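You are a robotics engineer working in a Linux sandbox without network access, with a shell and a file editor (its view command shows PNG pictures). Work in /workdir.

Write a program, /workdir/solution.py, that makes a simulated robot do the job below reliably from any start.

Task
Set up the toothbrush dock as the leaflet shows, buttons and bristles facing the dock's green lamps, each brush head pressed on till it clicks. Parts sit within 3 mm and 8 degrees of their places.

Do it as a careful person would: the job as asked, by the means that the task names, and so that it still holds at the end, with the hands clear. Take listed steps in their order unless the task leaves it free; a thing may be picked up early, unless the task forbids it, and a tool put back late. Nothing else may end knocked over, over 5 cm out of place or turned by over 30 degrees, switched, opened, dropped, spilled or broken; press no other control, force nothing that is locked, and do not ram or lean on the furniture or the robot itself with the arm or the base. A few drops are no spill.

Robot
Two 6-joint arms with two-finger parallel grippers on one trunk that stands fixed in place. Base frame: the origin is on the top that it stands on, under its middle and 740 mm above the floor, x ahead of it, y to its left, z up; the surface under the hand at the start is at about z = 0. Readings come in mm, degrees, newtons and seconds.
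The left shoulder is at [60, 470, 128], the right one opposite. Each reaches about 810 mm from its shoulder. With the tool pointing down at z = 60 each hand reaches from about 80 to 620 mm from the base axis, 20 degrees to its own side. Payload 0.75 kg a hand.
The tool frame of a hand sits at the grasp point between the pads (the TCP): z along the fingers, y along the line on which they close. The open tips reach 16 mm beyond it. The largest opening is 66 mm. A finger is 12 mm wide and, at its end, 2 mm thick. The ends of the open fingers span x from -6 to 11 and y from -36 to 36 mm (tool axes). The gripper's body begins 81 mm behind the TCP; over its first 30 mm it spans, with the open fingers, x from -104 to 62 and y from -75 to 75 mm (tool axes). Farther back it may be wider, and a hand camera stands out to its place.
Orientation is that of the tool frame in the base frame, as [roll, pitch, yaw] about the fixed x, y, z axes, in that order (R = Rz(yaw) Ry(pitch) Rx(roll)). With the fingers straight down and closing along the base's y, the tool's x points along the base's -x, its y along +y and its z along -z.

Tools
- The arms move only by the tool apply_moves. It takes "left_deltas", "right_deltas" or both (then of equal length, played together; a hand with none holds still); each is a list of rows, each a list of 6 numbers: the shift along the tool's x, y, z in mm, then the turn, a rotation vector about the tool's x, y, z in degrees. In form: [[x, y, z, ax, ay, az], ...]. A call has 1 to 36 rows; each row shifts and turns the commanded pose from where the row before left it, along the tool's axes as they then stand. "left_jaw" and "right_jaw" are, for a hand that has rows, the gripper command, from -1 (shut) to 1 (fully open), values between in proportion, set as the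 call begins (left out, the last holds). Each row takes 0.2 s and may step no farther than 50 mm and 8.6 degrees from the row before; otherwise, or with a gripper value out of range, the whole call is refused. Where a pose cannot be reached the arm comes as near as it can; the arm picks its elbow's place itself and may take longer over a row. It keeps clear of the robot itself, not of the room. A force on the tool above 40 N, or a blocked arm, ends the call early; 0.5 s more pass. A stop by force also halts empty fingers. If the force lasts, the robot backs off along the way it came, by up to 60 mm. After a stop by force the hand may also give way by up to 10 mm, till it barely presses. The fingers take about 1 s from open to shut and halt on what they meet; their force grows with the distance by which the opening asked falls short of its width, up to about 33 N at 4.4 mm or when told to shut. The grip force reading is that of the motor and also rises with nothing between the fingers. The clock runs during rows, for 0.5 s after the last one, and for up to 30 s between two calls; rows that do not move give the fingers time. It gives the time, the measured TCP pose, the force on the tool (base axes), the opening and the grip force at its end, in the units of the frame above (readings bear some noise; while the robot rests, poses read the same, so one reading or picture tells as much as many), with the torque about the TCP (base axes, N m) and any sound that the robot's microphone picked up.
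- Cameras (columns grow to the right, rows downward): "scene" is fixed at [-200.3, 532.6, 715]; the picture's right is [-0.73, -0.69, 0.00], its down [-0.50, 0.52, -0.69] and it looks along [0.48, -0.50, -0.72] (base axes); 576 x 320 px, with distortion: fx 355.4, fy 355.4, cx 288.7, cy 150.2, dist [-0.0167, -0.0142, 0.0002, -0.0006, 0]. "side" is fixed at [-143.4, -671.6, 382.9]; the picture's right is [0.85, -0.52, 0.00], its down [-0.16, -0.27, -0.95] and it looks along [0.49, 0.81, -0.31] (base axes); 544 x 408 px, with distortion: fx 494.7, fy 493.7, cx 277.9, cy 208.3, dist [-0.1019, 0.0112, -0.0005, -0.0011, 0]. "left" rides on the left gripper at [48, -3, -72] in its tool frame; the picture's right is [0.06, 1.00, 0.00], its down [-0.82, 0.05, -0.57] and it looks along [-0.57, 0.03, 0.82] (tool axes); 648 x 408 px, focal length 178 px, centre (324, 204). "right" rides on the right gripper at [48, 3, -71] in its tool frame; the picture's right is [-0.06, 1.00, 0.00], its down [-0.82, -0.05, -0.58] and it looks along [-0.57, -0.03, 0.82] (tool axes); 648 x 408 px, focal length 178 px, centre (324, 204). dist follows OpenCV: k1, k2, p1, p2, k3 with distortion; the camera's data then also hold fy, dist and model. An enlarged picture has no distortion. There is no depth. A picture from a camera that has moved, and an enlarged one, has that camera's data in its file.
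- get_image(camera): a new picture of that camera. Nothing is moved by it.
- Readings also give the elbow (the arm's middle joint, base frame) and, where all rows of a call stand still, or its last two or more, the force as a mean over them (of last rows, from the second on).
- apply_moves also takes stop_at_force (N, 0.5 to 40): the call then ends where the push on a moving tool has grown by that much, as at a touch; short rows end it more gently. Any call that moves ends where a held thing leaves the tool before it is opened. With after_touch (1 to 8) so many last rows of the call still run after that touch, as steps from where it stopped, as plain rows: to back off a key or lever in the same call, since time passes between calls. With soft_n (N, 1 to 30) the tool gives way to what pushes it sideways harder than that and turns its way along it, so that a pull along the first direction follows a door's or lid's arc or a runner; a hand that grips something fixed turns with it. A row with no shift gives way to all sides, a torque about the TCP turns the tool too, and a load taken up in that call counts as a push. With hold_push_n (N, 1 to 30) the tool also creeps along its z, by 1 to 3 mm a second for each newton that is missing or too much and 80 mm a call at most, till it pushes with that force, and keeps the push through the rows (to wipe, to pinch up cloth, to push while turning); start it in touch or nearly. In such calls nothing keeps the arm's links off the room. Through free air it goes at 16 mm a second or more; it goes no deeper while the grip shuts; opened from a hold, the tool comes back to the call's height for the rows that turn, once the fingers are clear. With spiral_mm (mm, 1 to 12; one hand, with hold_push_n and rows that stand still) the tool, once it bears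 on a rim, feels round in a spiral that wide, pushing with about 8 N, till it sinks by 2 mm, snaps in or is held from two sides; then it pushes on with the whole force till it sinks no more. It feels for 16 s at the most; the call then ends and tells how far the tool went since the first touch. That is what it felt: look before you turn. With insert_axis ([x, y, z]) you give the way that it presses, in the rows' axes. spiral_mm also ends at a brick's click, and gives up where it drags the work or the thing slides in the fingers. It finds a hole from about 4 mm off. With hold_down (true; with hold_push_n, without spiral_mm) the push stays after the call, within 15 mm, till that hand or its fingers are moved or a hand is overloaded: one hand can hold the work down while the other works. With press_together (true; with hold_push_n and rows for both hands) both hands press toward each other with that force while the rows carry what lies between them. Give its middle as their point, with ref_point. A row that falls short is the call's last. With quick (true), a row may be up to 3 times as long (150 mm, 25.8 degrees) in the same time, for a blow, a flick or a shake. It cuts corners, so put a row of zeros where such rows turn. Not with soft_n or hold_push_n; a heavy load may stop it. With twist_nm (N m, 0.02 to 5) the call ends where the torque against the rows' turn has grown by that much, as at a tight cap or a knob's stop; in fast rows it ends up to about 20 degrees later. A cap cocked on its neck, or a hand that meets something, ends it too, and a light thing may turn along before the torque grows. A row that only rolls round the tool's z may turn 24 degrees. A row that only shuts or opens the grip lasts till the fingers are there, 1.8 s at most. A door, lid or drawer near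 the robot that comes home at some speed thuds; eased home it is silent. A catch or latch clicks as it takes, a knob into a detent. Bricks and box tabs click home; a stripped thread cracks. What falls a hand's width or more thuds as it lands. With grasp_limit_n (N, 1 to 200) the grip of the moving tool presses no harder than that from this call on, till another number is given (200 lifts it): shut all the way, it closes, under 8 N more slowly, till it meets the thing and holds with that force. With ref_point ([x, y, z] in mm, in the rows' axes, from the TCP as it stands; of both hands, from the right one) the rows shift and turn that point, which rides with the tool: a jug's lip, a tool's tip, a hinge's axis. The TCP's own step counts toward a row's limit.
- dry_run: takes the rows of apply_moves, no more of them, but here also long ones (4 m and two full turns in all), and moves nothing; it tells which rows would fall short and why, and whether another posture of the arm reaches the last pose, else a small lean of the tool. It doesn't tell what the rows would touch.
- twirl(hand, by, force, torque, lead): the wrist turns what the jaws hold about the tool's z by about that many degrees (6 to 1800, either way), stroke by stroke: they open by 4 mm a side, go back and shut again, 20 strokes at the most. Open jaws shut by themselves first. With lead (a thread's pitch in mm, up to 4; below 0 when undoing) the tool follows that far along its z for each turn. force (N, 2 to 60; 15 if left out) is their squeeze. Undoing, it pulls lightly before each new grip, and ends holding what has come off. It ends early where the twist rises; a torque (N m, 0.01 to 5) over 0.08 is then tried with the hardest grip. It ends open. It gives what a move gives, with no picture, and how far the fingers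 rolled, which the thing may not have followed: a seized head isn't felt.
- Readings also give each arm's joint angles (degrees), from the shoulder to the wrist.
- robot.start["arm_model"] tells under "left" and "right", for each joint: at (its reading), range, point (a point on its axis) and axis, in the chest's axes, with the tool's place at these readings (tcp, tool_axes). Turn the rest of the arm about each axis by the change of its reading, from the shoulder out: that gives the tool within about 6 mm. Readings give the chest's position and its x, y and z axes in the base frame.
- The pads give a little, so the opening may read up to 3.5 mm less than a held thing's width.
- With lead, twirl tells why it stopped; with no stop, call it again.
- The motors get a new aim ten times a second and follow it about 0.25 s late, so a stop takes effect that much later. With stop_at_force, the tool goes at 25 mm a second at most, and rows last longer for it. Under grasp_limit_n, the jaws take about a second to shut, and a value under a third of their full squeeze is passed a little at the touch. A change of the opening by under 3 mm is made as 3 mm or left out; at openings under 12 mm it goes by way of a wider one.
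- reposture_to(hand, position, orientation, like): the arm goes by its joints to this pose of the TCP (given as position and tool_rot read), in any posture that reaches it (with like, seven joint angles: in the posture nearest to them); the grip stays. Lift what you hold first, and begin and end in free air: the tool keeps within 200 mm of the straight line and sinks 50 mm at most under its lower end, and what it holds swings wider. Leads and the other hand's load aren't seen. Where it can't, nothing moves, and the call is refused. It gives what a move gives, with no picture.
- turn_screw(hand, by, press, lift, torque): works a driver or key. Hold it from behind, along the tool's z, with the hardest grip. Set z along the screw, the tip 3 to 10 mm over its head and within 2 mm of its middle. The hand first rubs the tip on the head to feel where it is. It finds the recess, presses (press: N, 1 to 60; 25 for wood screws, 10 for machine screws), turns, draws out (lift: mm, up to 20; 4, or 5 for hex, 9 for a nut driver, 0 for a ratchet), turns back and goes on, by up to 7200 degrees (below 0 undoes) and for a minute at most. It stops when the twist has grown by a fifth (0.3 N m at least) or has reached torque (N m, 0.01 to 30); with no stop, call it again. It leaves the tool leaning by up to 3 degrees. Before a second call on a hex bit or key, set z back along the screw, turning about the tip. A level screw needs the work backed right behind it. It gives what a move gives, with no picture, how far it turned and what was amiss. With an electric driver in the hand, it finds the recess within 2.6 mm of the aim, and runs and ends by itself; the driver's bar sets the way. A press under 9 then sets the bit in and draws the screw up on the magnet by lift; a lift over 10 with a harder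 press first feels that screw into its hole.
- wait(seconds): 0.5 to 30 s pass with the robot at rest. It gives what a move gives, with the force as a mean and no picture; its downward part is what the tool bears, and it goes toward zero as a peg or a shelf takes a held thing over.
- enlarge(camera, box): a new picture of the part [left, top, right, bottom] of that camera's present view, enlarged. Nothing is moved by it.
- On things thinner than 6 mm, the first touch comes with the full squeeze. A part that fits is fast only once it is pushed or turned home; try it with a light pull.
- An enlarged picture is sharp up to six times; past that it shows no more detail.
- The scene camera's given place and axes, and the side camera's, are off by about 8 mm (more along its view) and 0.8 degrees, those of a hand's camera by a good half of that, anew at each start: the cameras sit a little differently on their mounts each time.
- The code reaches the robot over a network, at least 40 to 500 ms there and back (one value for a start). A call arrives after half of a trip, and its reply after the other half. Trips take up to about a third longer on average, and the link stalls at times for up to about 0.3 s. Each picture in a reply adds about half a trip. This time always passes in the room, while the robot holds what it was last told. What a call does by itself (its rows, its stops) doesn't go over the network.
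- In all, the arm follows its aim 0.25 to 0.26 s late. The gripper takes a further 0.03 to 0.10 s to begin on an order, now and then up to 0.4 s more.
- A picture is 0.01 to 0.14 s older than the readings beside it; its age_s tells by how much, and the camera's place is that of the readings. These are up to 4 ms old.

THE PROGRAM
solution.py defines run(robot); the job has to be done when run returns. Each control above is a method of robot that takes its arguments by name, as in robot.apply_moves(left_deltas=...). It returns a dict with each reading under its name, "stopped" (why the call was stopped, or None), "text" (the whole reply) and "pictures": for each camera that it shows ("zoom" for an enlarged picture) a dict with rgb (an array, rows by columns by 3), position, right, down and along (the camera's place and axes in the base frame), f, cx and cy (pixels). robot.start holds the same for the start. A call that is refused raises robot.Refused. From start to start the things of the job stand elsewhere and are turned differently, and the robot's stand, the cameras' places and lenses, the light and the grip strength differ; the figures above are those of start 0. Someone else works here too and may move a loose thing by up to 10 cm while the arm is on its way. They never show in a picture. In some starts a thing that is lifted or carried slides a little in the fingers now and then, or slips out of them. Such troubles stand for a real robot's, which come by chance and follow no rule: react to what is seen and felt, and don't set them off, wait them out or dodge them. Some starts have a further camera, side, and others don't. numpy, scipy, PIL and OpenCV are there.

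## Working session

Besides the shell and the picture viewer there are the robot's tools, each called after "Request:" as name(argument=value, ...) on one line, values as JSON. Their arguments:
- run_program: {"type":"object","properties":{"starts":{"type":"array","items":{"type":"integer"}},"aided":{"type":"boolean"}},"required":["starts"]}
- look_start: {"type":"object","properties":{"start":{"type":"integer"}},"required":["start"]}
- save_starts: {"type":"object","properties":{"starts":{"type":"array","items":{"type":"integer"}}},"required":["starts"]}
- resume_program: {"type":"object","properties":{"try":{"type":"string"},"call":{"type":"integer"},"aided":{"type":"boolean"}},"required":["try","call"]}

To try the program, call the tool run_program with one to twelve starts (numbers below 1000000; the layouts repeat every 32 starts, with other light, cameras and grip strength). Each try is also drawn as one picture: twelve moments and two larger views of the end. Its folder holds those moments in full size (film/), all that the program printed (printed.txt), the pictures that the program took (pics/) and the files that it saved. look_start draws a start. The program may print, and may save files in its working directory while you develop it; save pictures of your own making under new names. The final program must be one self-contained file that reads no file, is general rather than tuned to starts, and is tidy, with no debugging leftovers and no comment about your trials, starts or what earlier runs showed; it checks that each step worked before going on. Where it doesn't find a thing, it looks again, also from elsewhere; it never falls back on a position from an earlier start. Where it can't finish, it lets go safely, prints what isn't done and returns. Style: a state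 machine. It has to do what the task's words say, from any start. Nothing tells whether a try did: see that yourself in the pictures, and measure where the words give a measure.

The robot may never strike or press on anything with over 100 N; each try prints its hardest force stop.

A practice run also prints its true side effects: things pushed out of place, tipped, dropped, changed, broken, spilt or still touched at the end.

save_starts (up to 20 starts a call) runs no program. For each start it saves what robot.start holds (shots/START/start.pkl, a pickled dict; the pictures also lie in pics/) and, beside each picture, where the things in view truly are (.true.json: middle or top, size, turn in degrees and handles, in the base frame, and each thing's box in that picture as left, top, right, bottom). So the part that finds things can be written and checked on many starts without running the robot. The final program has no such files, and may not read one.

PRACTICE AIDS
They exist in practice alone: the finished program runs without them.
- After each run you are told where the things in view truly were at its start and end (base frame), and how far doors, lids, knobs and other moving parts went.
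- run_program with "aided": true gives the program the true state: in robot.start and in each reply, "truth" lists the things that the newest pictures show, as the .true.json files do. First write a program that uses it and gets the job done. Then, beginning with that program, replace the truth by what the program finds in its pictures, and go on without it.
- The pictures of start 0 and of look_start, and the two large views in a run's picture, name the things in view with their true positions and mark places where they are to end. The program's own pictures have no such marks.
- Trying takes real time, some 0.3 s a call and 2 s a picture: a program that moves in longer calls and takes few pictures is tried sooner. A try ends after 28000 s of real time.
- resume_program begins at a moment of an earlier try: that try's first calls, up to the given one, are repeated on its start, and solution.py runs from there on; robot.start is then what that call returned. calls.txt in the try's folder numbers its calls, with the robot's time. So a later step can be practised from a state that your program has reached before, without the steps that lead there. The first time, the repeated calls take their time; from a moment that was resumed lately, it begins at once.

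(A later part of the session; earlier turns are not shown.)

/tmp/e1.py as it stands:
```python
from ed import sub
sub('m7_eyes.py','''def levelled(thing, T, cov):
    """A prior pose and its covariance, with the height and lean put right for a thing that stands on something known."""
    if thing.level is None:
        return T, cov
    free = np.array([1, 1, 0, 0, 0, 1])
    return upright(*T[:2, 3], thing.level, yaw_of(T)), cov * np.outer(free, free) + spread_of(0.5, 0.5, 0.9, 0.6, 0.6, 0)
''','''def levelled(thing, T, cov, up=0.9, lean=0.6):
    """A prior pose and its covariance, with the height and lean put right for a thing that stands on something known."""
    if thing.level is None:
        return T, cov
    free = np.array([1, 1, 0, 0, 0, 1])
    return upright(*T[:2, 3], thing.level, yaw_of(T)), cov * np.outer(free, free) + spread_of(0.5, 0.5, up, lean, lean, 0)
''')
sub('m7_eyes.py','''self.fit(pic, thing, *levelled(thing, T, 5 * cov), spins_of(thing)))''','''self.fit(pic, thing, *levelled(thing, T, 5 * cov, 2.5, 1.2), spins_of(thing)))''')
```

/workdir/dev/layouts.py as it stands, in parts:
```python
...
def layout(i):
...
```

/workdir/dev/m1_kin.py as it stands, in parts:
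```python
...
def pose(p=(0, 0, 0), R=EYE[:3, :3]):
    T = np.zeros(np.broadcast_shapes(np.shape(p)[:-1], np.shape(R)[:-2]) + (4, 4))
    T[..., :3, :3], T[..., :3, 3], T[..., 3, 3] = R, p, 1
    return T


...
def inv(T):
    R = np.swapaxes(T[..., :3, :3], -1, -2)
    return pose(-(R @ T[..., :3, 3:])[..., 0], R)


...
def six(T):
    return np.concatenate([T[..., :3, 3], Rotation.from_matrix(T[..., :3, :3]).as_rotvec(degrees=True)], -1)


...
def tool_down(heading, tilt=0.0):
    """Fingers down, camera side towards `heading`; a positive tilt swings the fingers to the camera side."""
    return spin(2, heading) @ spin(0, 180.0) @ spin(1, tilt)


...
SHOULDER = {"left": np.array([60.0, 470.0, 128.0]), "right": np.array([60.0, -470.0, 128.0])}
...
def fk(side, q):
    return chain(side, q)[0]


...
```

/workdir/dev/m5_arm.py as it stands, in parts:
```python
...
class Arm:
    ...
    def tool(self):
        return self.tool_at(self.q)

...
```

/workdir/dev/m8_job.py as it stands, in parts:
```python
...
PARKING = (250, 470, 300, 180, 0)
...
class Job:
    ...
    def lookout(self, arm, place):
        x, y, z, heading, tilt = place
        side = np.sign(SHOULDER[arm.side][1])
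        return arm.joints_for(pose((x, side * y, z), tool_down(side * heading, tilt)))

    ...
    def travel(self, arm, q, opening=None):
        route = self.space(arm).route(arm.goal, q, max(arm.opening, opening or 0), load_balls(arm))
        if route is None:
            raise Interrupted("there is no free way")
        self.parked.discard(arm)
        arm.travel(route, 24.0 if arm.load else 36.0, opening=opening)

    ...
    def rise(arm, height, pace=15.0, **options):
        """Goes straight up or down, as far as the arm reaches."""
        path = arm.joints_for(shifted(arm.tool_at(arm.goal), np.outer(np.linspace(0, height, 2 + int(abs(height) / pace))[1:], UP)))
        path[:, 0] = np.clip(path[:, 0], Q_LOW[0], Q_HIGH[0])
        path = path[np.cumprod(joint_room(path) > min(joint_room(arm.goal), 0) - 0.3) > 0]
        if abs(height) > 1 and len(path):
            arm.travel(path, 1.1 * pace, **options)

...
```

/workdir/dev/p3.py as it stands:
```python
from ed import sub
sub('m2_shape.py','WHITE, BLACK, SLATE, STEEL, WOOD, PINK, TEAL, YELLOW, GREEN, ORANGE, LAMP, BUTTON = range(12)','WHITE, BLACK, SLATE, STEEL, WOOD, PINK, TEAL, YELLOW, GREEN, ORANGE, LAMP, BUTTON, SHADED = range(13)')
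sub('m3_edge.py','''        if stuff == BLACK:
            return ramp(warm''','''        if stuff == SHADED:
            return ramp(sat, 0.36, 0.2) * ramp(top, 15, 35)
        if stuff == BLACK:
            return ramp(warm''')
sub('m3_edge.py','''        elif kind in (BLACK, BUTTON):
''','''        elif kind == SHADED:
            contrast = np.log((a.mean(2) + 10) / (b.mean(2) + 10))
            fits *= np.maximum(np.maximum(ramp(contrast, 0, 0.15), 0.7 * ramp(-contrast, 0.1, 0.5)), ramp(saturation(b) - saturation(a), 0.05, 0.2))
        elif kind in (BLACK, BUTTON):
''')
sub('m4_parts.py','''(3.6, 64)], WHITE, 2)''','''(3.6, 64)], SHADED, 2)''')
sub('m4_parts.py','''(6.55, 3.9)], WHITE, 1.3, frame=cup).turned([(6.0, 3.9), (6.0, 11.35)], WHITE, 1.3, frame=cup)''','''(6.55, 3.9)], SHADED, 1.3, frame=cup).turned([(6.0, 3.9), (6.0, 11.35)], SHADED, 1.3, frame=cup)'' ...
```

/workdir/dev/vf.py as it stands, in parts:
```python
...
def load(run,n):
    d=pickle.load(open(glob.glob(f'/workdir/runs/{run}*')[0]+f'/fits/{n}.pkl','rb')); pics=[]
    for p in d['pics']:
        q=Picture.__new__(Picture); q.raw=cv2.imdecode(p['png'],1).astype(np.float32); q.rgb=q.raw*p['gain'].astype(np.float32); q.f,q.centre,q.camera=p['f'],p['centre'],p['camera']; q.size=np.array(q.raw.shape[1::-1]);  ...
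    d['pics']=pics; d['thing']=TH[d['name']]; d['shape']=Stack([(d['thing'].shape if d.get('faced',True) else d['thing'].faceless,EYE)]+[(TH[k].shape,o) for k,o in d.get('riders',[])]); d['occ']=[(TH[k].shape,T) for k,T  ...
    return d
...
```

View /workdir/runs/058_start1033/film.png

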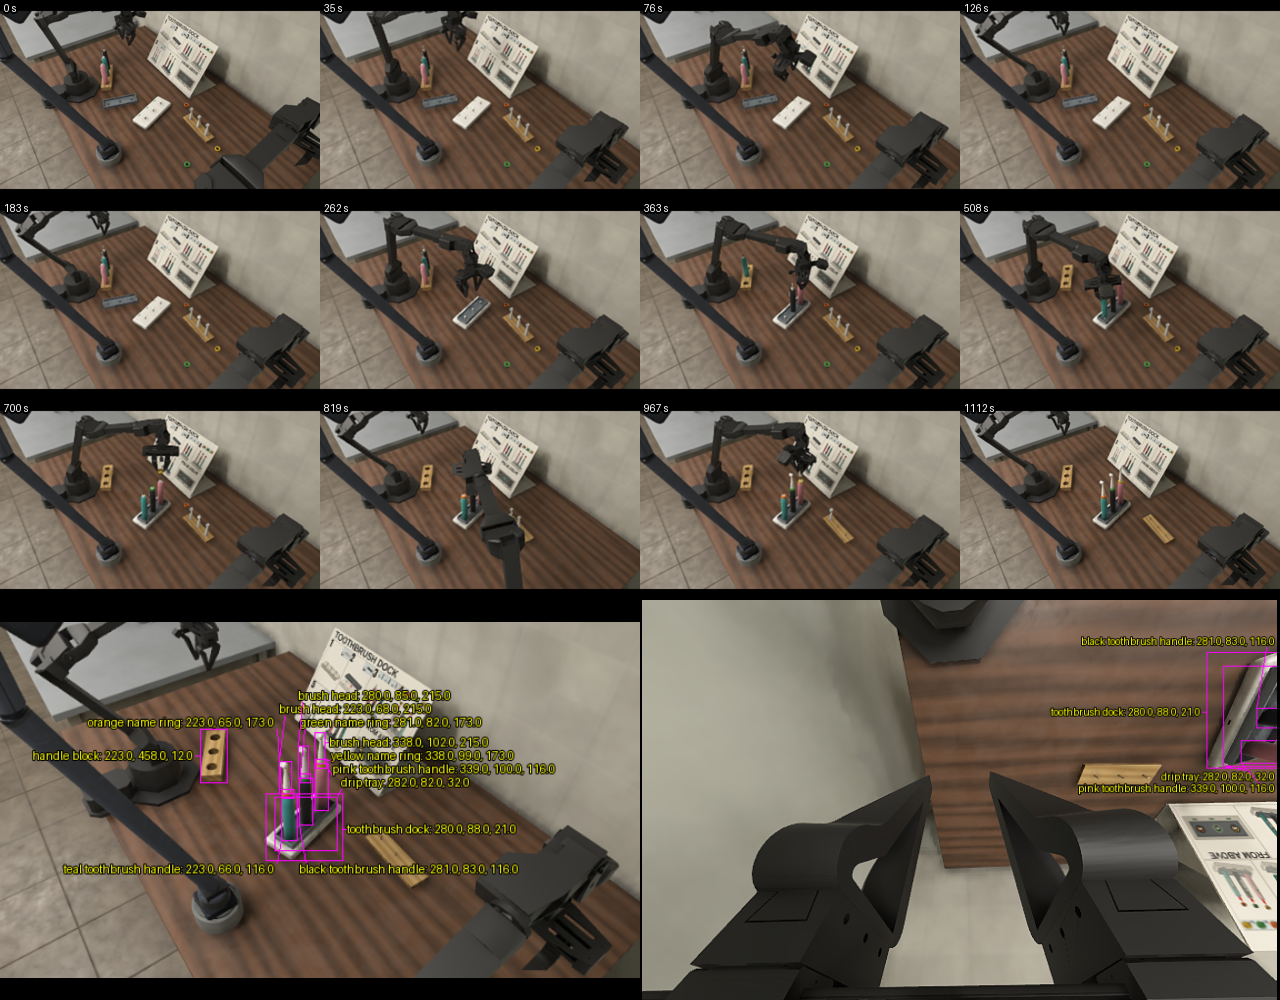

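```bash
cd /workdir/dev; sed -n 75,187p m1_kin.py; ls /workdir/runs | grep -E "start(3|35|67|99|131|163|195|1027)$"
```

```text
    return np.concatenate([T[..., :3, 3], Rotation.from_matrix(T[..., :3, :3]).as_rotvec(degrees=True)], -1)


def yaw_of(T):
    return np.degrees(np.arctan2(T[1, 0] - T[0, 1], T[0, 0] + T[1, 1]))


def lean_of(T):
    return np.degrees(np.arccos(np.clip(T[2, 2], -1, 1)))


def lies(T):
    return lean_of(T) > 40


def swing(a, b):
    """Shortest rotation that takes direction a to direction b."""
    axis = np.cross(unit(a), unit(b))
    return rot(unit(axis) * np.degrees(np.arctan2(np.linalg.norm(axis), unit(a) @ unit(b))))


def tool_down(heading, tilt=0.0):
    """Fingers down, camera side towards `heading`; a positive tilt swings the fingers to the camera side."""
    return spin(2, heading) @ spin(0, 180.0) @ spin(1, tilt)


def adjoint(T):
    """Carries a small step given in the axes of T into the axes of the frame that T is given in."""
    R, (x, y, z) = T[:3, :3], T[:3, 3]
    A = np.zeros((6, 6))
    A[:3, :3] = A[3:, 3:] = R
    A[:3, 3:] = np.radians(np.array([[0, -z, y], [z, 0, -x], [-y, x, 0]]) @ R)
    return A


def spread_of(*sigmas):
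    return np.diag(np.square(np.array(sigmas, float)))


def moved_spread(T, cov):
    A = adjoint(T)
    return A @ cov @ A.T


def mesh(*axes):
    """All combinations of the values on each axis, one flat array an axis."""
    return [a.ravel() for a in np.meshgrid(*[np.asarray(a, float) for a in axes], indexing="ij")]


# ---------------------------------------------------------------- arm kinematics

SHOULDER = {"left": np.array([60.0, 470.0, 128.0]), "right": np.array([60.0, -470.0, 128.0])}
UPPER_ARM, ELBOW_OFFSET, FOREARM, HAND = 300.0, 59.55, 300.0, 199.7
Q_LOW = np.array([-76.0, -70.0, 14.0, -120.0, 14.0, -172.0])
Q_HIGH = np.array([76.0, 68.0, 160.0, 120.0, 124.0, 172.0])


def chain(side, q):
    """Tool pose, a point on each joint's axis, and the axes, for joint angles in degrees."""
    q = np.asarray(q, float)
    R, p = np.broadcast_to(np.eye(3), q.shape[:-1] + (3, 3)), np.broadcast_to(SHOULDER[side], q.shape[:-1] + (3,))
    points, axes = [], []
    links = ((0, 0, 0), (ELBOW_OFFSET, 0, UPPER_ARM), (0, 0, FOREARM), (0, 0, 0), (0, 0, 0), (0, 0, HAND))
    for joint, (axis, link) in enumerate(zip((2, 1, 1, 2, 1, 2), links)):
        points.append(p)
        axes.append(R[..., axis])
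        R = R @ spin(axis, q[..., joint])
        p = p + R @ np.array(link, float)
    return pose(p, R), np.stack(points, -2), np.stack(axes, -2)


def fk(side, q):
    return chain(side, q)[0]


def jacobian(side, q, point):
    """Shift (mm) and turn (degrees) of a point that rides on the tool, in base axes, per degree of each joint."""
    _, points, axes = chain(side, q)
    return np.vstack([np.radians(np.cross(axes, point - points)).T, axes.T])


def ik(side, T):
    """Joint angles with the elbow up and the wrist bent down; beyond the arm's length, the elbow comes out past its limit."""
    w = T[..., :3, 3] - HAND * T[..., :3, 2] - SHOULDER[side]
    upper = np.hypot(UPPER_ARM, ELBOW_OFFSET)
    span = np.clip(np.linalg.norm(w, axis=-1), 30, upper + FOREARM - 1e-6)
    slope = np.arctan2(np.hypot(w[..., 0], w[..., 1]), w[..., 2])
    first = slope - np.arccos((upper ** 2 + span ** 2 - FOREARM ** 2) / (2 * upper * span))
    second = slope + np.arccos((FOREARM ** 2 + span ** 2 - upper ** 2) / (2 * FOREARM * span))
    turn, lift = np.arctan2(w[..., 1], w[..., 0]), first - np.arctan2(ELBOW_OFFSET, UPPER_ARM)
    M = spin(1, -np.degrees(second)) @ spin(2, -np.degrees(turn)) @ T[..., :3, :3]
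    return np.degrees(np.stack([turn, lift, second - lift, np.arctan2(M[..., 1, 2], M[..., 0, 2]),
                                np.arccos(np.clip(M[..., 2, 2], -1, 1)), np.arctan2(M[..., 2, 1], -M[..., 2, 0])], -1))


def joint_room(q):
    """Degrees left to the nearest working limit of a joint, or till the wrist is too near the turret's axis."""
    lift, fore = np.radians(q[..., 1]), np.radians(q[..., 1] + q[..., 2])
    out = UPPER_ARM * np.sin(lift) + ELBOW_OFFSET * np.cos(lift) + FOREARM * np.sin(fore)
    return np.minimum(np.minimum(q - Q_LOW, Q_HIGH - q).min(-1), (out - 100) / 8)


def weight_torques(side, q):
    """Rough torque (N m) of the arm's own weight about each joint."""
    T, points, axes = chain(side, q)
    torque = np.zeros(np.shape(q))
    for mass, centre, joints in ((0.8, points[..., 1:3, :].mean(-2), 2), (0.7, points[..., 2:4, :].mean(-2), 3),
                                 (0.9, T[..., :3, 3] - 115 * T[..., :3, 2], 6)):
        lever = centre[..., None, :] - points[..., :joints, :]
        torque[..., :joints] += (np.cross(lever, -0.00981 * mass * UP) * axes[..., :joints, :]).sum(-1)
    return torque


012_start3
036_start35
050_start1027
```

View /workdir/runs/050_start1027/film.png

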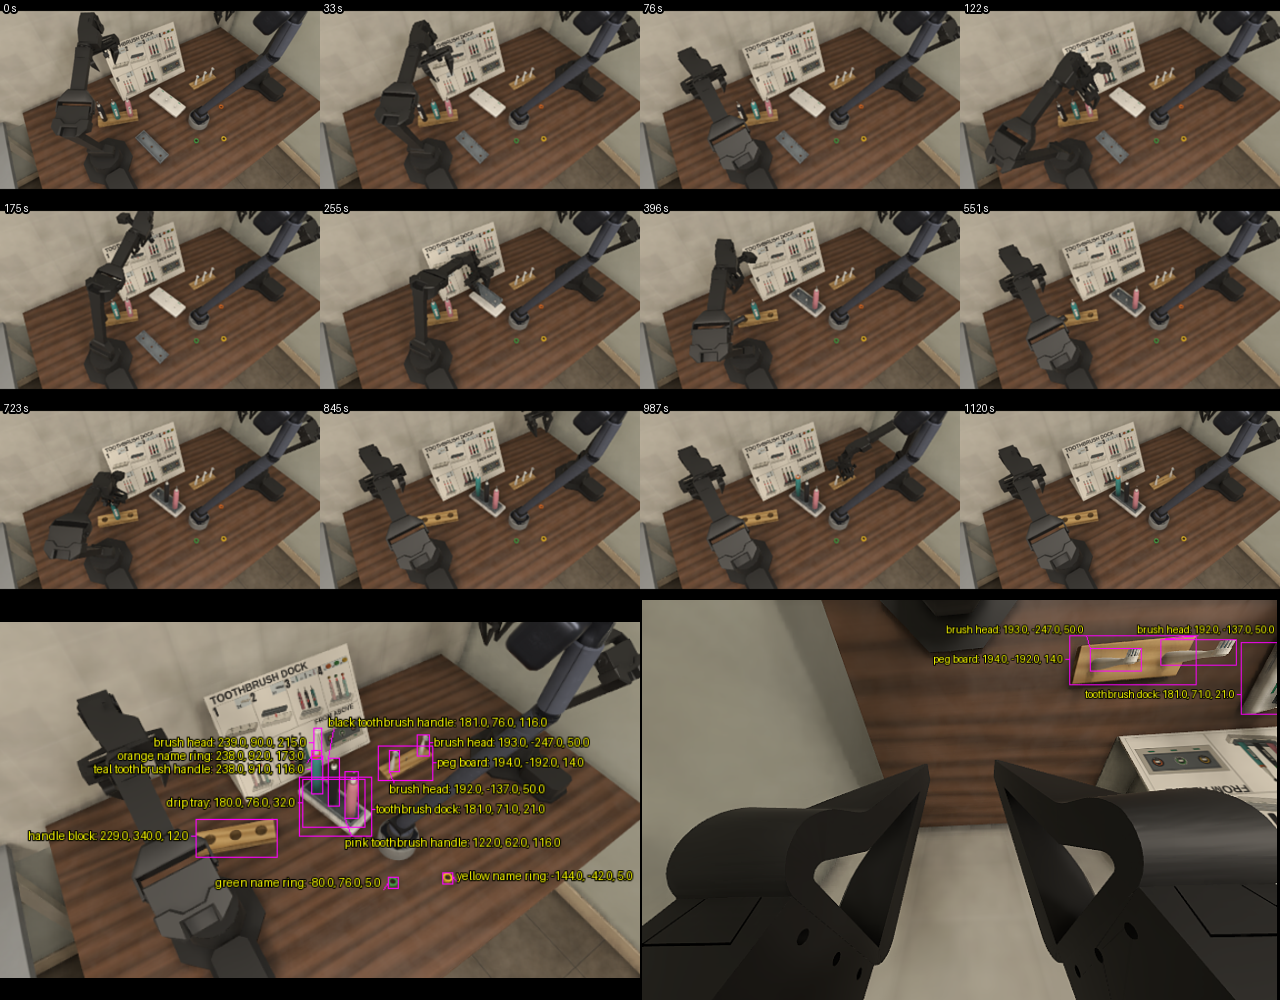

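```bash
cd /workdir; ls shots | tr '\n' ' '; python3 - <<'EOF'
import json,glob,pickle
for f in sorted(glob.glob('/workdir/shots/3/pics/*.true.json')):
    d=json.load(open(f))
    print(f)
    items = d if isinstance(d,list) else d.get('things',d)
    for t in items: print('  ',t.get('name'),t.get('centre'),t.get('yaw'))
    break
s=pickle.load(open('/workdir/shots/3/start.pkl','rb'))
for j in s['arm_model']['right']['joints'] if 'joints' in s['arm_model']['right'] else s['arm_model']['right'].items(): print(j)
EOF
grep -rh "out of reach" /workdir/runs/*/log.txt | sed 's/.*(row [0-9]*: //' | cut -d';' -f1 | sort | uniq -c | sort -rn | head
```

```text
0 1 10 11 12 13 14 15 16 17 18 19 2 20 21 22 23 24 25 26 27 28 29 3 30 31 4 5 6 7 8 9 /workdir/shots/3/pics/000_left.true.json
   toothbrush dock [181.0, 71.0, 21.0] 14.0
   drip tray [11.0, 271.0, 8.0] -168.0
   pink toothbrush handle [208.0, 278.0, 93.0] -97.0
   yellow name ring [-144.0, -42.0, 5.0] 60.0
   black toothbrush handle [254.0, 400.0, 93.0] -133.0
   green name ring [-80.0, 76.0, 5.0] 158.0
   teal toothbrush handle [231.0, 339.0, 93.0] -103.0
   orange name ring [1.0, -159.0, 5.0] 128.0
   brush head [193.0, -136.0, 50.0] -90.0
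   brush head [193.0, -191.0, 50.0] -90.0
   brush head [193.0, -246.0, 50.0] -90.0
   handle block [231.0, 339.0, 12.0] -111.0
   peg board [195.0, -191.0, 14.0] -90.0
('at', [0.12, -3.8, 0.0, 99.22, -0.13, 85.44, -0.01])
('range', [[-175.0, 175.0], [-104.0, 70.0], [0.0, 0.0], [2.0, 178.0], [-175.0, 175.0], [-105.0, 126.0], [-175.0, 175.0]])
('point', [[60.0, -470.0, -48.0], [60.0, -470.0, 0.0], [60.0, -470.0, 0.0], [99.5, -469.9, 303.3], [298.6, -469.5, 284.4], [398.2, -469.3, 275.0], [396.6, -469.5, 170.3]])
('axis', [[0.0, 0.0, 1.0], [-0.0021, 1.0, 0.0], [0.0, 0.0, 0.0], [-0.0021, 1.0, 0.0], [0.9955, 0.002, -0.0944], [-0.0023, 1.0, -0.0022], [-0.015, -0.0022, -0.9999]])
('slides', [False, False, False, False, False, False, False])
('tcp', [395.3, -469.8, 75.3])
('tool_axes', [[-0.9999, -0.0017, 0.0142], [-0.0017, 1.0, -0.0022], [-0.0142, -0.0022, -0.9999]])
    161 the arm would meet the robot's body
      2 joint 6 at its end (1 is at the shoulder)
      2 joint 5 at its end (1 is at the shoulder)
      1 [94 t195] INTERRUPTED a pose was out of reach
      1 [92 t191] INTERRUPTED a pose was out of reach
      1 [91 t188] INTERRUPTED a pose was out of reach
      1 [90 t184] INTERRUPTED a pose was out of reach
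      1 [88 t187] INTERRUPTED a pose was out of reach
      1 [86 t177] INTERRUPTED a pose was out of reach
      1 [86 t175] INTERRUPTED a pose was out of reach
```

```bash
cd /workdir/dev; wc -l p1.py p2.py p3.py p4.py p5.py probe2.py x2.py; grep -l "reposture" *.py; grep -l "dry_run" *.py; cat p4.py | head -50; cat p5.py | head -50
```

```text
   93 p1.py
  105 p2.py
   15 p3.py
  219 p4.py
  258 p5.py
   51 probe2.py
   27 x2.py
  768 total
e7.py
e1.py
e5.py
e6.py
e7.py
x2.py
from ed import sub
# ---- kinematics
sub('m1_kin.py','"""Joint angles with the elbow up and the wrist bent down; not a number beyond the arm\'s length."""','"""Joint angles with the elbow up and the wrist bent down; beyond the arm\'s length, the elbow comes out past its limit."""')
sub('m1_kin.py','''    upper, span = np.hypot(UPPER_ARM, ELBOW_OFFSET), np.linalg.norm(w, axis=-1)
    span = np.where((span > 60) & (span < upper + FOREARM - 0.01), span, np.nan)
''','''    upper = np.hypot(UPPER_ARM, ELBOW_OFFSET)
    span = np.clip(np.linalg.norm(w, axis=-1), 30, upper + FOREARM - 1e-6)
''')
sub('m1_kin.py','return np.nan_to_num(np.minimum(np.minimum(q - Q_LOW, Q_HIGH - q).min(-1), (out - 100) / 8), nan=-90.0)','return np.minimum(np.minimum(q - Q_LOW, Q_HIGH - q).min(-1), (out - 100) / 8)')
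sub('m6_space.py','np.nan_to_num(q[..., 2])','q[..., 2]')
sub('m8_job.py','np.nan_to_num(np.linalg.norm((arm.joints_for(tools) - arm.goal) * JOINT_COST, axis=1))','np.linalg.norm((arm.joints_for(tools) - arm.goal) * JOINT_COST, axis=1)')
# ---- shapes
s=open('m2_shape.py').read().rstrip('\n')+'''


class Stack:
    """Shapes that sit fast on each other, each with its pose, seen as one."""

    def __init__(self, pieces):
        self.pieces = pieces

    def outline(self, eye):
        found = []
        for shape, T in self.pieces:
            points, normals, stuffs = shape.outline(carry(inv(T), eye))
            points, normals = carry(T, points), normals @ T[:3, :3].T
            free, lifted = np.ones(len(points), bool), points + 0.35 * normals + 1.5 * unit(eye - points)
            for other, place in self.pieces:
                if other is not shape:
                    free &= ~other.blocks(carry(inv(place), eye), carry(inv(place), lifted), 0.2)
            found.append((points[free], normals[free], stuffs[free]))
        return [np.concatenate(column) for column in zip(*found)]
'''
open('m2_shape.py','w').write(s)
sub('m4_parts.py','''[(7.7, 0), (7.7, 5), (7.52, 13), (6.8, 23), (5.73, 34), (4.25, 46), (3.55, 55), (3.6, 64)], SHADED, 2)
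    cup = pose((0, 0, 69.5), FACING_FRONT)''','''[(7.7, 0), (7.7, 6.5), (7.52, 14.5), (6.8, 24.5), (5.73, 35.5), (4.25, 47.5), (3.55, 56.5), (3.6, 65.5)], SHADED, 2)
    cup = pose((0, 0, 71), FACING_FRONT)''')
sub('m4_parts.py','''(15.4, 15.4, 76), probes, [],
                 [((0, 0, 8), (0, 0, 60), 7.5), ((0, 0, 69), (0, -5, 69), 7.5)], balls_along((0, 0, 8), (0, -2, 68), 8, 5))''','''(15.4, 15.4, 77.5), probes, [],
                 [((0, 0, 8), (0, 0, 61), 7.5), ((0, 0, 70.5), (0, -5, 70.5), 7.5)], balls_along((0, 0, 8), (0, -2, 69.5), 8, 5))''')
sub('m4_parts.py','''        self.rests_on = None   # the thing that carries it, if it isn't the table
''','''        self.level = None      # its height, while it stands upright on something known
        self.rests_on = None   # the thing that carries it, if it isn't the table
        self.riders = {}       # the things that sit fast on it, with their poses in its frame
''')
sub('m4_parts.py','''    @property
    def top(self):
        return self.size[2] + (5.0 if self.was is None else self.was[2, 3])
''','''    @property
    def top(self):
from ed import sub
f='m8_job.py'
sub(f,'INSERT PRESS RELEASE','INSERT PRESS TURN RELEASE')
sub(f,'''SHAFT_GRIP = 11.0   # height over its seat from which a head grips the shaft
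PRESS_FORCES = (4, 7, 10, 13, 16, 19, 22, 25, 28, 30)
''','''SEATED_WITHIN = {"tray": (5.0, 2.5), "handle": (6.0, 4.0), "ring": (4.0, 8.0), "head": (8.0, 8.0)}   # height and lean; a part that is caught stands well above
SHAFT_GRIP = 21.0   # height over its seat from which a head may grip the shaft
MOST_FORCE = 32.0
''')
a=open(f).read()
i,j=a.index('        self.done, self.clicked, self.failures'),a.index('class Job:')
a=a[:i]+'''        self.seated, self.done, self.clicked = False, False, False
        self.twist = 0.0   # by which a seated handle and its head are turned off the lamps
        self.failures, self.full_presses, self.barred = 0, 0, []

    @property
    def seat(self):
        return self.base.T @ self.offset

    @property
    def ready(self):
        return self.base.T is not None and all(need.done for need in self.needs)

    @property
    def on_base(self):
        off = (inv(self.seat) @ self.part.T)[:3, 3] if self.base.T is not None else np.full(3, np.inf)
        return np.linalg.norm(off[:2]) < 8 and -14 < off[2] < ENTRY[self.part.kind] + 4

    def judge(self):
        """Decides from the poses of part and base, as one camera has just seen them, whether the step is done."""
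        part, base, off = self.part, self.base, inv(self.seat) @ self.part.T
        height, lean = SEATED_WITHIN[part.kind]
        self.clicked = self.clicked and self.on_base
        pressed = part.kind != "head" or self.clicked or self.full_presses > 1 and off[2, 3] < 2.5
        self.done = self.seated = self.on_base and off[2, 3] < height and lean_of(off) < lean and pressed
        part.rests_on = base if self.on_base else None
        part.level = base.level + self.offset[2, 3] if self.seated and base.level is not None else None
        base.riders.pop(part, None)
        if self.seated and base.kind == "handle":
            base.riders[part] = self.offset @ upright(0, 0, 0, yaw_of(off))
        if self.seated and part.kind == "handle":
            turns = [yaw_of(off @ offset) for piece, offset in part.pieces if piece.kind != "ring"]
            self.twist = (min(turns) + max(turns)) / 2
            self.done = np.abs(turns).max() < min(3.5 + self.failures, 7.0) or abs(self.twist) < 2
        trace("judge", self.part.name, six(off), self.done, self.twist)  # DEV


'''+a[j:]
open(f,'w').write(a)
sub(f,'self.mishaps = self.reviews = 0','self.mishaps = self.reviews = self.carries = 0')
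```

```bash
cd /workdir/dev; cat e1.py | cut -c1-220 | head -40; echo ------; cat e5.py | cut -c1-220| head -40; echo ------; cat e6.py | cut -c1-220| head -30; echo -----; cat e7.py | cut -c1-220 | head -40
```

```text
def run(robot):
    log(os.getcwd(), os.path.exists('/workdir/dev'), os.cpu_count())
    p=P(robot); h='left'
    t=time.time()
    r=p.go(h,[392,346,300]); log(r['text'],list(r['pictures']),time.time()-t)
    p.go('right',[300,-380,260],down(180))
    p.go(h,[250,200,300],down(180))
    p.go(h,[250,100,200],down(180))
    p.go(h,[250,100,200],hold=5,tag='still')
    p.last=robot.wait(seconds=3); p.show(h,'wait')
    for ax in range(3):
        for k in [1]*8+[-1]*12:
            q=p.cmd[h][:3,3].copy(); q[ax]+=k; p.go(h,q,tag=f'ax{ax}')
    p.go(h,[290,64,150],down(180))
    t=time.time()
    im=p.pic(h); log(time.time()-t)
    r=robot.get_image(camera=h); log(r['text'],r.keys())
    p.pic(h,[162,0,486,204])
    r=robot.dry_run(left_deltas=[[-500,0,0,0,0,0]]); log(r['text'],r.keys())
    p.go(h,[290,64,100],down(180)); p.pic(h);p.pic(h,[162,0,486,204]);p.pic(h,[270,40,378,108])
    p.go(h,[290,64,100],down(180),jaw=-1,hold=6); p.pic(h);p.pic(h,[243,120,405,222])
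    p.save()
------
def run(robot):
    p=P(robot)
    p.go('left',[350,360,300],tool_down(180)); p.go('right',[280,-150,260],tool_down(180))
    p.go('right',[300,-470,280],tool_down(180))
    h='left'
    p.go(h,[330,470,280],tool_down(180))
    T0=fk(h,p.cmd[h])
    for tgt in (pose([98,253,130],tool_down(57)),pose([100,60,60],tool_down(90)),pose([900,60,60],tool_down(90))):
        r=robot.dry_run(left_deltas=[six(inv(T0)@tgt).tolist()]); log({k:v for k,v in r.items()})
    r=robot.dry_run(left_deltas=[six(inv(T0)@pose([200,300,130],tool_down(180))).tolist(),[-120,0,0,0,0,0],[0,-250,0,0,0,0],[0,0,-20,0,0,0]]); log(r)
    p.go(h,[300,100,240],tool_down(180))
    def mv(rows,tag,**k):
        r=robot.apply_moves(left_deltas=rows,**k); log(tag,r['t'],np.array(r['left_position']),np.array(r['left_tool_rot']),r['left_joint angles'],r['left_force'])
    for i in range(5): mv([[0]*6],'zero')
    for i in range(5): mv([[0,0,-20,0,0,0]],'up'); mv([[0,0,20,0,0,0]],'down')
    for i in range(5): mv([[0,0,-20,0,0,0]],'up'); mv([[0,0,2,0,0,0]]*10,'slow')
    for i in range(5): mv([[0,0,-20,0,0,0]],'up'); mv([[0,0,20,0,0,0]]+[[0]*6]*8,'hold')
    for i in range(10): mv([[0,.5,0,0,0,0]],'y')
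    for i in range(10): mv([[0,0,.5,0,0,0]],'z')
    for i in range(10): mv([[0,0,.02,0,0,0]],'tiny')
    p.save()
------
def run(robot):
    p=P(robot); rng=np.random.default_rng(2); out=[]
    p.go('left',[350,360,300],tool_down(180)); p.go('right',[280,-150,260],tool_down(180))
    p.go('right',[330,-520,280],tool_down(180))
    p.go('left',[330,520,280],tool_down(180))
    for h,n in(('left',420),('right',180)):
        s=np.sign(SHOULDER[h][1])
        r=p.go(h,[300,s*250,280],tool_down(180)); q0=ik(h,read(r,h)); t0=time.time()
        while n and time.time()-t0<600:
            pos=[rng.uniform(-170,260),s*rng.uniform(-120,450),rng.choice([17,rng.uniform(15,300)])]
            R=tool_down(rng.uniform(-180,180))
            if rng.random()<.4: a=rng.uniform(0,6.3); R=rot(rng.uniform(0,45)*np.array([np.cos(a),np.sin(a),0]))@R
            q=ik(h,pose(pos,R))
            if joint_room(q)<2: continue
            mid=q0.copy(); mid[5]=q[5]
            qs=[q0+(mid-q0)*k/4 for k in range(5)]+[mid+(q-mid)*(1-(1-k/32)**1.4) for k in range(1,33)]
            Ts=[fk(h,x) for x in qs]
            r=robot.dry_run(**{h+'_deltas':[six(inv(a)@b).tolist() for a,b in zip(Ts,Ts[1:])]})
            out.append(dict(h=h,qs=np.array(qs),text=r['text'])); n-=1
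        log(h,n,time.time()-t0)
        p.go(h,[330,s*520,280],tool_down(180))
    pickle.dump(out,open('dry.pkl','wb'))
    p.save()
-----
def run(robot):
    p=P(robot)
    p.go('left',[350,360,300],tool_down(180)); p.go('right',[280,-150,260],tool_down(180))
    p.go('right',[330,-520,280],tool_down(180))
    h='left'
    q=np.array([-70,-20,100,0,100,0.]); r=p.goq(h,q); 
    for a in(-80,-85,-90,-100,-110,-120,-135,-150,-170,80,100,130,160):
        q2=q.copy(); q2[0]=a
        t=robot.dry_run(left_deltas=[six(inv(fk(h,q))@fk(h,q2)).tolist()])['text']; log('dry',a,t)
    for qq in([-70,30,60,0,90,0],[-70,-60,120,0,100,0],[-70,-70,60,0,60,0],[-70,0,10,0,60,0],[-70,60,50,0,60,0]):
        q1=np.array(qq,float); qs=[q+(q1-q)*k/12 for k in range(13)]+[q1+[-2*k,0,0,0,0,0] for k in range(1,22)]
        Ts=[fk(h,x) for x in qs]
        log('band',qq,robot.dry_run(left_deltas=[six(inv(a)@b).tolist() for a,b in zip(Ts,Ts[1:])])['text'])
    for a in(-85,-100,-120,-140):
        q2=q.copy(); q2[0]=a; T=fk(h,q2)
        try:
            r=robot.reposture_to(hand=h,position=T[:3,3].tolist(),orientation=Rotation.from_matrix(T[:3,:3]).as_euler('xyz',degrees=True).tolist())
            log('rep',a,r['text'][:900]); p.pic('scene')
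        except robot.Refused as e: log('refused',a,e)
    p.pic('scene'); p.pic('side')
    p.save()
```

```bash
cd /workdir/runs; f=$(grep -l "^band\|band \[" */printed.txt */log.txt 2>/dev/null | head -3); echo $f; for x in $f; do grep -A3 "^dry\|^band\|^rep\|^refused" $x | cut -c1-330 | head -70; break; done
```

```text
012_start3/log.txt
dry -80 left hand would fall short: row 1 (row 1: the arm would meet the robot's body; short by 16.0 mm and 4.0 degrees; no clear posture reaches the last pose from here; it does with the tool turned by [-3.0, 15.0, 0.0] degrees about the base axes)
dry -85 left hand would fall short: row 1 (row 1: the arm would meet the robot's body; short by 38.0 mm and 9.0 degrees; no clear posture reaches the last pose from here; it does with the tool turned by [-1.0, 15.0, 0.0] degrees about the base axes)
dry -90 left hand would fall short: row 1 (row 1: the arm would meet the robot's body; short by 60.0 mm and 14.0 degrees; no clear posture reaches the last pose from here; it does with the tool turned by [0.0, 30.0, 0.0] degrees about the base axes)
dry -100 left hand would fall short: row 1 (row 1: the arm would meet the robot's body; short by 102.0 mm and 23.0 degrees; no clear posture reaches the last pose from here)
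dry -110 left hand would fall short: row 1 (row 1: the arm would meet the robot's body; short by 143.0 mm and 34.0 degrees; no clear posture reaches the last pose from here)
dry -120 left hand would fall short: row 1 (row 1: the arm would meet the robot's body; short by 183.0 mm and 44.0 degrees; no clear posture reaches the last pose from here)
dry -135 left hand would fall short: row 1 (row 1: the arm would meet the robot's body; short by 238.0 mm and 58.0 degrees; no clear posture reaches the last pose from here)
dry -150 left hand would fall short: row 1 (row 1: the arm would meet the robot's body; short by 288.0 mm and 72.0 degrees; no clear posture reaches the last pose from here)
dry -170 left hand would fall short: row 1 (row 1: the arm would meet the robot's body; short by 344.0 mm and 90.0 degrees; no clear posture reaches the last pose from here)
dry 80 left hand would fall short: row 1 (row 1: the arm would meet the robot's body; short by 132.0 mm and 41.0 degrees; no clear posture reaches the last pose from here; it does with the tool turned by [5.0, 30.0, 0.0] degrees about the base axes)
dry 100 left hand would fall short: row 1 (row 1: the arm would meet the robot's body; short by 226.0 mm and 77.0 degrees; no clear posture reaches the last pose from here)
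dry 130 left hand would fall short: row 1 (row 1: the arm would meet the robot's body; short by 396.0 mm and 129.0 degrees; no clear posture reaches the last pose from here)
dry 160 left hand would fall short: row 1 (row 1: the arm would meet the robot's body; short by 399.0 mm and 115.0 degrees; no clear posture reaches the last pose from here)
band [-70, 30, 60, 0, 90, 0] left hand would fall short: row 16, 17, 18, 19, 20, 21, 22, 23, 24, 25, 26, 27, 28, 29, 30, 31, 32, 33 (row 16: the arm would meet the robot's body; short by 13.0 mm and 1.0 degrees; no clear posture reaches the last pose from here)
band [-70, -60, 120, 0, 100, 0] left hand would fall short: row 15, 16, 17, 18, 19, 21, 22, 23, 24, 25, 26, 27, 28, 29, 30, 31, 32, 33 (row 15: the arm would meet the robot's body; short by 4.0 mm and 2.0 degrees; no clear posture reaches the last pose from here; it does with the tool turned by [5.0, 13.0, -5.0] degrees about th
band [-70, -70, 60, 0, 60, 0] left hand would fall short: row 6, 7, 8, 9, 10, 11, 12, 13, 14, 15, 16, 17, 18, 19, 20, 21, 22, 23, 24, 25, 26, 27, 28, 29, 30, 31, 32, 33 (row 6: the arm would meet the robot's body; short by 35.0 mm and 7.0 degrees; no clear posture reaches the last pose from here; it does with the tool turned by 
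band [-70, 0, 10, 0, 60, 0] left hand would fall short: row 15, 16, 17, 18, 19, 20, 21, 22, 23, 24, 25, 26, 27, 28, 29, 30, 31, 32, 33 (row 15: the arm would meet the robot's body; short by 11.0 mm and 2.0 degrees; no clear posture reaches the last pose from here)
band [-70, 60, 50, 0, 60, 0] left hand would fall short: row 16, 17, 18, 19, 20, 21, 22, 23, 24, 25, 26, 27, 28, 29, 30, 31, 32, 33 (row 16: the arm would meet the robot's body; short by 11.0 mm and 1.0 degrees; no clear posture reaches the last pose from here)
refused -85 it found no way there; nothing moved
refused -100 it found no way there; nothing moved
refused -120 it found no way there; nothing moved
refused -140 it found no way there; nothing moved
```

```bash
cd /workdir/dev; cat > x12.py <<'EOF'
def run(robot):
    job = Job(robot)
    for arm in job.arms:
        job.rise(arm, 310 - arm.tool[2, 3], 25.0)
    for arm in job.arms:
        arm.travel([job.lookout(arm, PARKING)], 36.0)
    for arm, rings in zip(job.arms, (((-144, -42), (-80, 76), (-250, 0)), ((-80, 76), (-144, -42), (-250, 0)))):
        T0 = fk(arm.side, arm.command)
        for x, y in rings:
            for z in (18, 90):
                for heading in (0, 90, 180, -90):
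                    T = pose((x, y, z), tool_down(heading, 0))
                    t = robot.dry_run(**{arm.side + '_deltas': [six(inv(T0) @ T).tolist()]})['text']
                    print(arm.side, x, y, z, heading, t.split('degrees;', 1)[-1][:110])
        s = np.sign(SHOULDER[arm.side][1])
        qs = np.linspace(arm.command, [s * 66, -100, 28, 0, -100, 0], 34)
        Ts = fk(arm.side, qs)
        print(arm.side, 'lean back', Ts[-1][:3, 3].round(), robot.dry_run(**{arm.side + '_deltas': six(inv(Ts[:-1]) @ Ts[1:]).tolist()})['text'][:420])
EOF
python3 build.py x12.py
```

```text
2622 lines
```

Request:
run_program(starts=[227], aided=true)

```text
start 227: the program ran to its end; ended at 28 s after 54 calls; force stops 0; side effects: none; picture: runs/059_start227/film.png
truly, at the start (base frame, mm): toothbrush dock middle [181.0, 71.0, 21.0], turned 14.0 degrees; drip tray middle [11.0, 271.0, 8.0], turned -168.0 degrees; pink toothbrush handle middle [208.0, 278.0, 93.0], turned -97.0 degrees; yellow name ring middle [-144.0, -42.0, 5.0], turned 60.0 degrees; black toothbrush handle middle [254.0, 400.0, 93.0], turned -133.0 degrees; green name ring middle [-80.0, 76.0, 5.0], turned 158.0 degrees; teal toothbrush handle middle [231.0, 339.0, 93.0], turned -103.0 degrees; orange name ring middle [1.0, -159.0, 5.0], turned 128.0 degrees; brush head middle [193.0, -136.0, 50.0], turned -90.0 degrees; brush head middle [193.0, -191.0, 50.0], turned -90.0 degrees; brush head middle [193.0, -246.0, 50.0], turned -90.0 degrees; handle block middle [231.0, 339.0, 12.0], turned -111.0 degrees; peg board middle [195.0, -191.0, 14.0], turned -90.0 degrees; leaflet middle [414.0, 57.0, 133.0], turned -90.0 degrees
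truly, at the end (base frame, mm): toothbrush dock middle [181.0, 71.0, 21.0], turned 14.0 degrees; drip tray middle [11.0, 271.0, 8.0], turned -168.0 degrees; pink toothbrush handle middle [208.0, 278.0, 93.0], turned -97.0 degrees; yellow name ring middle [-144.0, -42.0, 5.0], turned 60.0 degrees; black toothbrush handle middle [254.0, 400.0, 93.0], turned -133.0 degrees; green name ring middle [-80.0, 76.0, 5.0], turned 158.0 degrees; teal toothbrush handle middle [231.0, 339.0, 93.0], turned -103.0 degrees; orange name ring middle [1.0, -159.0, 5.0], turned 128.0 degrees; brush head middle [193.0, -136.0, 50.0], turned -90.0 degrees; brush head middle [193.0, -191.0, 50.0], turned -90.0 degrees; brush head middle [193.0, -246.0, 50.0], turned -90.0 degrees; handle block middle [231.0, 339.0, 12.0], turned -111.0 degrees; peg board middle [195.0, -191.0, 14.0], turned -90.0 degrees
8 -90  no clear posture reaches the last pose from here)
left -250 0 90 0  no clear posture reaches the last pose from here)
left -250 0 90 90  no clear posture reaches the last pose from here)
left -250 0 90 180  no clear posture reaches the last pose from here)
left -250 0 90 -90  no clear posture reaches the last pose from here)
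left lean back [-192.  -95.   29.] left hand would fall short: row 17, 27, 28, 29, 30, 31, 32, 33 (row 17: the arm can't take that pose from this posture; short by 4.0 mm and 1.0 degrees; no clear posture reaches the last pose from here)
right -80 76 18 0  no clear posture reaches the last pose from here)
right -80 76 18 90  no clear posture reaches the last pose from here)
right -80 76 18 180  no clear posture reaches the last pose from here)
right -80 76 18 -90  no clear posture reaches the last pose from here)
right -80 76 90 0  no clear posture reaches the last pose from here)
right -80 76 90 90  no clear posture reaches the last pose from here)
right -80 76 90 180  no clear posture reaches the last pose from here)
right -80 76 90 -90  no clear posture reaches the last pose from here)
right -144 -42 18 0  no clear posture reaches the last pose from here)
right -144 -42 18 90  no clear posture reaches the last pose from here)
right -144 -42 18 180  no clear posture reaches the last pose from here)
right -144 -42 18 -90  no clear posture reaches the last pose from here)
right -144 -42 90 0  no clear posture reaches the last pose from here)
right -144 -42 90 90  no clear posture reaches the last pose from here)
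right -144 -42 90 180  no clear posture reaches the last pose from here)
right -144 -42 90 -90  no clear posture reaches the last pose from here)
right -250 0 18 0  no clear posture reaches the last pose from here)
right -250 0 18 90  no clear posture reaches the last pose from here)
right -250 0 18 180  no clear posture reaches the last pose from here)
right -250 0 18 -90  no clear posture reaches the last pose from here)
right -250 0 90 0  no clear posture reaches the last pose from here)
right -250 0 90 90  no clear posture reaches the last pose from here)
right -250 0 90 180  no clear posture reaches the last pose from here)
right -250 0 90 -90  no clear posture reaches the last pose from here)
right lean back [-192.   95.   29.] right hand would fall short: row 27, 28, 29, 30, 31, 32, 33 (row 27: the arm would meet the robot's body; short by 38.0 mm and 6.0 degrees; no clear posture reaches the last pose from here)
```

```bash
cd /workdir/dev; cp final_v3.py ../solution.py; cat layouts.py | cut -c1-200; for f in t8*.py t7*.py t6*.py; do echo "$f: $(grep -c . $f) $(grep -o 'layouts\|Planner\|random\|rng' $f | sort | uniq | tr '\n' ' ')"; done
```

```text
import json,glob,pickle,numpy as np
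def layout(i):
    th={}
    for f in glob.glob(f'/workdir/shots/{i}/pics/*.true.json'):
        for t in json.load(open(f))['things']:
            th[(t['name'],tuple(t['centre']))]=t
    out={'heads':[]}
    for (n,c),t in sorted(th.items()):
        n=n.replace('toothbrush ','').replace(' name ring','').replace(' handle','').replace('drip ','')
        v=np.array([c[0],c[1],t['yaw']])
        if n=='brush head': out['heads'].append(v)
        else: out[n]=v
    return out
if __name__=='__main__':
    SL=np.array([60,470]);SR=np.array([60,-470])
    def d(p): return f"{np.hypot(*(p[:2]-SL)):.0f}/{np.hypot(*(p[:2]-SR)):.0f}"
    for i in range(32):
        L=layout(i); D=L['dock']; a=np.radians(D[2]); ax=np.array([np.cos(a),np.sin(a)])
        posts=[D[:2]+ax*k*56 for k in (-1,0,1)]
        print(i,'posts',*[d(p) for p in posts],'| tray',d(L['tray']),'| hnd',d(L['pink']),d(L['black']),'| ring',*[d(L[k]) for k in ('yellow','green','orange')],'| head',*[d(h) for h in L['heads'][::2
t8.py: 20 
t80.py: 29 
t81.py: 16 random 
t82.py: 19 random 
t83.py: 20 
t84.py: 6 
t85.py: 28 
t7.py: 20 
t70.py: 8 
t71.py: 20 
t72.py: 16 
t73.py: 20 Planner 
t6.py: 53 
t60.py: 11 layouts 
t61.py: 16 layouts 
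t62.py: 8 layouts 
t63.py: 19 layouts 
t64.py: 11 
t65.py: 7 
t66.py: 35 Planner layouts 
t67.py: 12 
t68.py: 13 Planner 
```

```bash
cd /workdir/dev; cat t66.py | cut -c1-240; python3 - <<'EOF'
from layouts import *
for i in range(32):
    L=layout(i)
    f=lambda k: ' '.join(f'{v:5.0f}' for v in L[k]) if k in L else '      -          '
    print(f'{i:2d}',f('dock'),'|',f('tray'),'|',f('handle block'),'|',f('peg board'),'|',f('leaflet'),'|',*[' '.join(f'{v:4.0f}' for v in L[k][:2])+',' for k in ('yellow','green','orange') if k in L])
EOF
```

```text
import sys,time,pickle
from m6_space import *
from layouts import layout
np.set_printoptions(precision=0,suppress=True,linewidth=200)
class R: pass
def world(i):
    L=layout(i); r=R(); r.start=pickle.load(open(f'../shots/{i}/start.pkl','rb')); arms=[Arm(r,s) for s in('left','right')]
    def up(v,z=0): return upright(v[0],v[1],z,v[2])
    dock=make_dock(); dock.T=up(L['dock']); tray=make_tray(); tray.T=up(L['tray'])
    block,board=make_holders(); block.T=up(L['handle block'])
    hs=L['heads']; board.T=up(L['peg board']) if 'peg board' in L else up(np.r_[np.mean(hs,0)])
    leaf=make_leaflet(); leaf.T=up(L.get('leaflet',(600,50,-90)))
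    H=[make_handle(c) for c,_ in BRUSHES]; G=[make_ring(c) for _,c in BRUSHES]; B=[make_head(k) for k in range(3)]
    for t in H: t.T=up(L[COLOUR_NAMES[t.stuff]],5)
    for t in G: t.T=up(L[COLOUR_NAMES[t.stuff]])
    for t,s in zip(B,board.slots): t.T=board.T@s
    return arms,dock,tray,H,G,B,[dock,tray,block,board,leaf,make_pole()]+H+G+B
if __name__=='__main__':
  for i in map(int,sys.argv[1:]):
    arms,dock,tray,H,G,B,things=world(i); out=[]; t0=time.time()
    if i==17: tray.T=upright(20,258,0,-170)
    jobs=[(tray,dock.T@pose((0,POST_Y,DOCK_TOP)))]
    for P,z in((H,0),(G,SHOULDER_TOP),(B,COLLAR_TOP)):
        jobs+=[(P[k],dock.T@pose(((k-1)*POST_PITCH,POST_Y,DOCK_TOP+TRAY_FLOOR+z))) for k in(1,0,2)]
    for part,seat in jobs:
        txt=''
        for leg in range(3):
            others=[(t,t.T) for t in things if t is not part]
            p=Planner(arms,others,part,seat).best()
            if p is None: txt+='NONE'; break
            tool=part.T@p.tool; lean=180-lean_of(tool); txt+=f"{p.arm.side[0]}{lean:.0f}({p.cost:.0f})"
            if p.spot is None: break
            part.T=p.spot; txt+='>'
        part.T=seat; out.append(txt)
    print(i,*out,f'{time.time()-t0:.0f}s',flush=True)
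 0   295    64  -103 |    89   240   147 |   299   321   -95 |   284  -152  -120 |   530   -45   -76 |   64 -146,  212 -292,  105  -25,
 1   246    70    93 |    56   225   126 |   389   386  -105 |   279  -133   -90 |   503    17   -97 |   61   54,  223  -79,  272 -251,
 2   154   142   177 |   391   349   -89 |   212   318  -129 |   316  -191  -130 |   571   102   -88 |  212    6,  115  -51,  116   56,
 3   181    71    14 |    11   271  -168 |   231   339  -111 |   195  -191   -90 |       -           | -144  -42,  -80   76,    1 -159,
 4   324    74   155 |   100   141   -46 |   260   357  -111 |   314  -192  -119 |   560    96   -91 |  160 -152,  208 -225,  195  -38,
 5   269    96    66 |   210   330   138 |   468   377   -93 |   437   -81   -83 |       -           |  293 -273,  442 -247,  366  -46,
 6   256     3    16 |   249   272   -95 |   500   156   -79 |   463  -151   -59 |   675    14   -92 |  159 -168,  177 -230,  283 -123,
 7   389   145    44 |   157   138   138 |   393   421   -79 |   337  -137   -85 |   640   200   -88 |  300   14,  414 -297,  490 -231,
 8   234   188  -154 |   198   412    75 |   366   424   -99 |   306  -173   -82 |   560   135   -88 |  417  -68,  154  -14,  363   58,
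 9   280    88  -163 |   191   251   -20 |   225   458  -121 |       -           |   599   264   -93 |  389 -245,  234 -224,  449   29,
10   127  -212   -83 |   358    85  -121 |   425   316  -102 |   391  -123   -87 |   593   -34   -93 |  217 -175,  216 -244,  296 -163,
11   354   120   102 |   226   398  -158 |   437   409  -105 |   358  -104  -107 |   592    57   -82 |  242   46,  407 -262,  230  -96,
12   139  -116   -95 |    74   175   169 |   366   153   -82 |   239  -164   -95 |   547    44   -91 |  412  -16,  279   89,  136 -275,
13   226   -66   -53 |   352   526   -15 |   445   258   -65 |   506   -98   -90 |   662    67   -89 |  575 -236,  422  122,  409  -87,
14   173   139   128 |   226   358   -68 |   386   350  -114 |   255  -149   -86 |   590   138   -85 |  415  125,  365   50,  360    2,
15   186    90    13 |   397   287    82 |   497   168  -100 |   296  -174   -83 |   672   -70   -88 |  181 -218,  403 -230,  425   -6,
16   505    56    90 |   190  -148   -19 |   360   160  -118 |   501  -232   -70 |   671  -139   -91 |  304 -311,  337  -51,  206 -405,
17   110   126  -178 |  -102   254  -151 |   262   337   -55 |   250  -188   -97 |   472    92   -91 |  -37 -207,   69 -271,  185  -43,
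18   222   119   -89 |    15   205   -32 |   360   274   -84 |   180  -188   -82 |   537    17   -91 |   60  -53,  275 -120,  341  102,
19   227    47    29 |   200   257   102 |   464   150   -90 |   505  -270   -96 |   676   -20   -89 |  453 -149,  299 -277,  413    6,
20   365   177   -21 |   222   404  -132 |   404   415  -110 |       -           |       -           |  143    9,  365   27,  276   30,
21   292    87  -179 |    73   240   -28 |   321   333  -124 |   341  -101   -85 |   514   100   -90 |  107    8,  135   70,  170  -95,
22   125   156  -179 |   276   421  -123 |   407   210   -77 |   278  -144  -113 |   607    88   -96 |  442 -100,  130   -5,  440   11,
23   236     2   -58 |   161   226    96 |   434    48   -81 |       -           |   621    18   -81 |   58 -275,  292 -180,  458 -156,
24   299   146  -125 |   245   376   -44 |   459   366   -76 |   301  -162   -69 |   655   156   -83 |  389  -64,  187 -256,  498 -271,
25   166    84    75 |   -10   246   109 |   308   358   -60 |   173  -154   -72 |   550   158   -90 |   71  -90,  409 -209,  295  -23,
26   344   154   138 |   241   369   120 |   452   419   -89 |   326  -122  -128 |   584    62   -92 |  136  -57,  197  -13,  170  147,
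27   237    59  -173 |   154   220  -155 |   367   413   -93 |   311  -130   -96 |   498    39   -82 |  -28 -248,  217 -250,  263 -273,
28   272   106    67 |   296   397    47 |   481   242   -80 |   312  -159   -77 |   660    38   -87 |  486  -82,  433  109,  103  -61,
29   342   126   -65 |   152    44   126 |   278   421  -118 |   277  -188   -81 |   559   123   -86 |  397 -150,  316  -37,  150 -179,
30   180   195   -63 |   225   448    79 |   489   336   -79 |   454   -84  -115 |   653   132   -91 |  315  -86,  248  -25,  588 -155,
31   342   122    93 |   183   251    75 |   371   352  -117 |   296   -83   -62 |   606   153   -94 |  449  140,  132  130,  464 -161,
```

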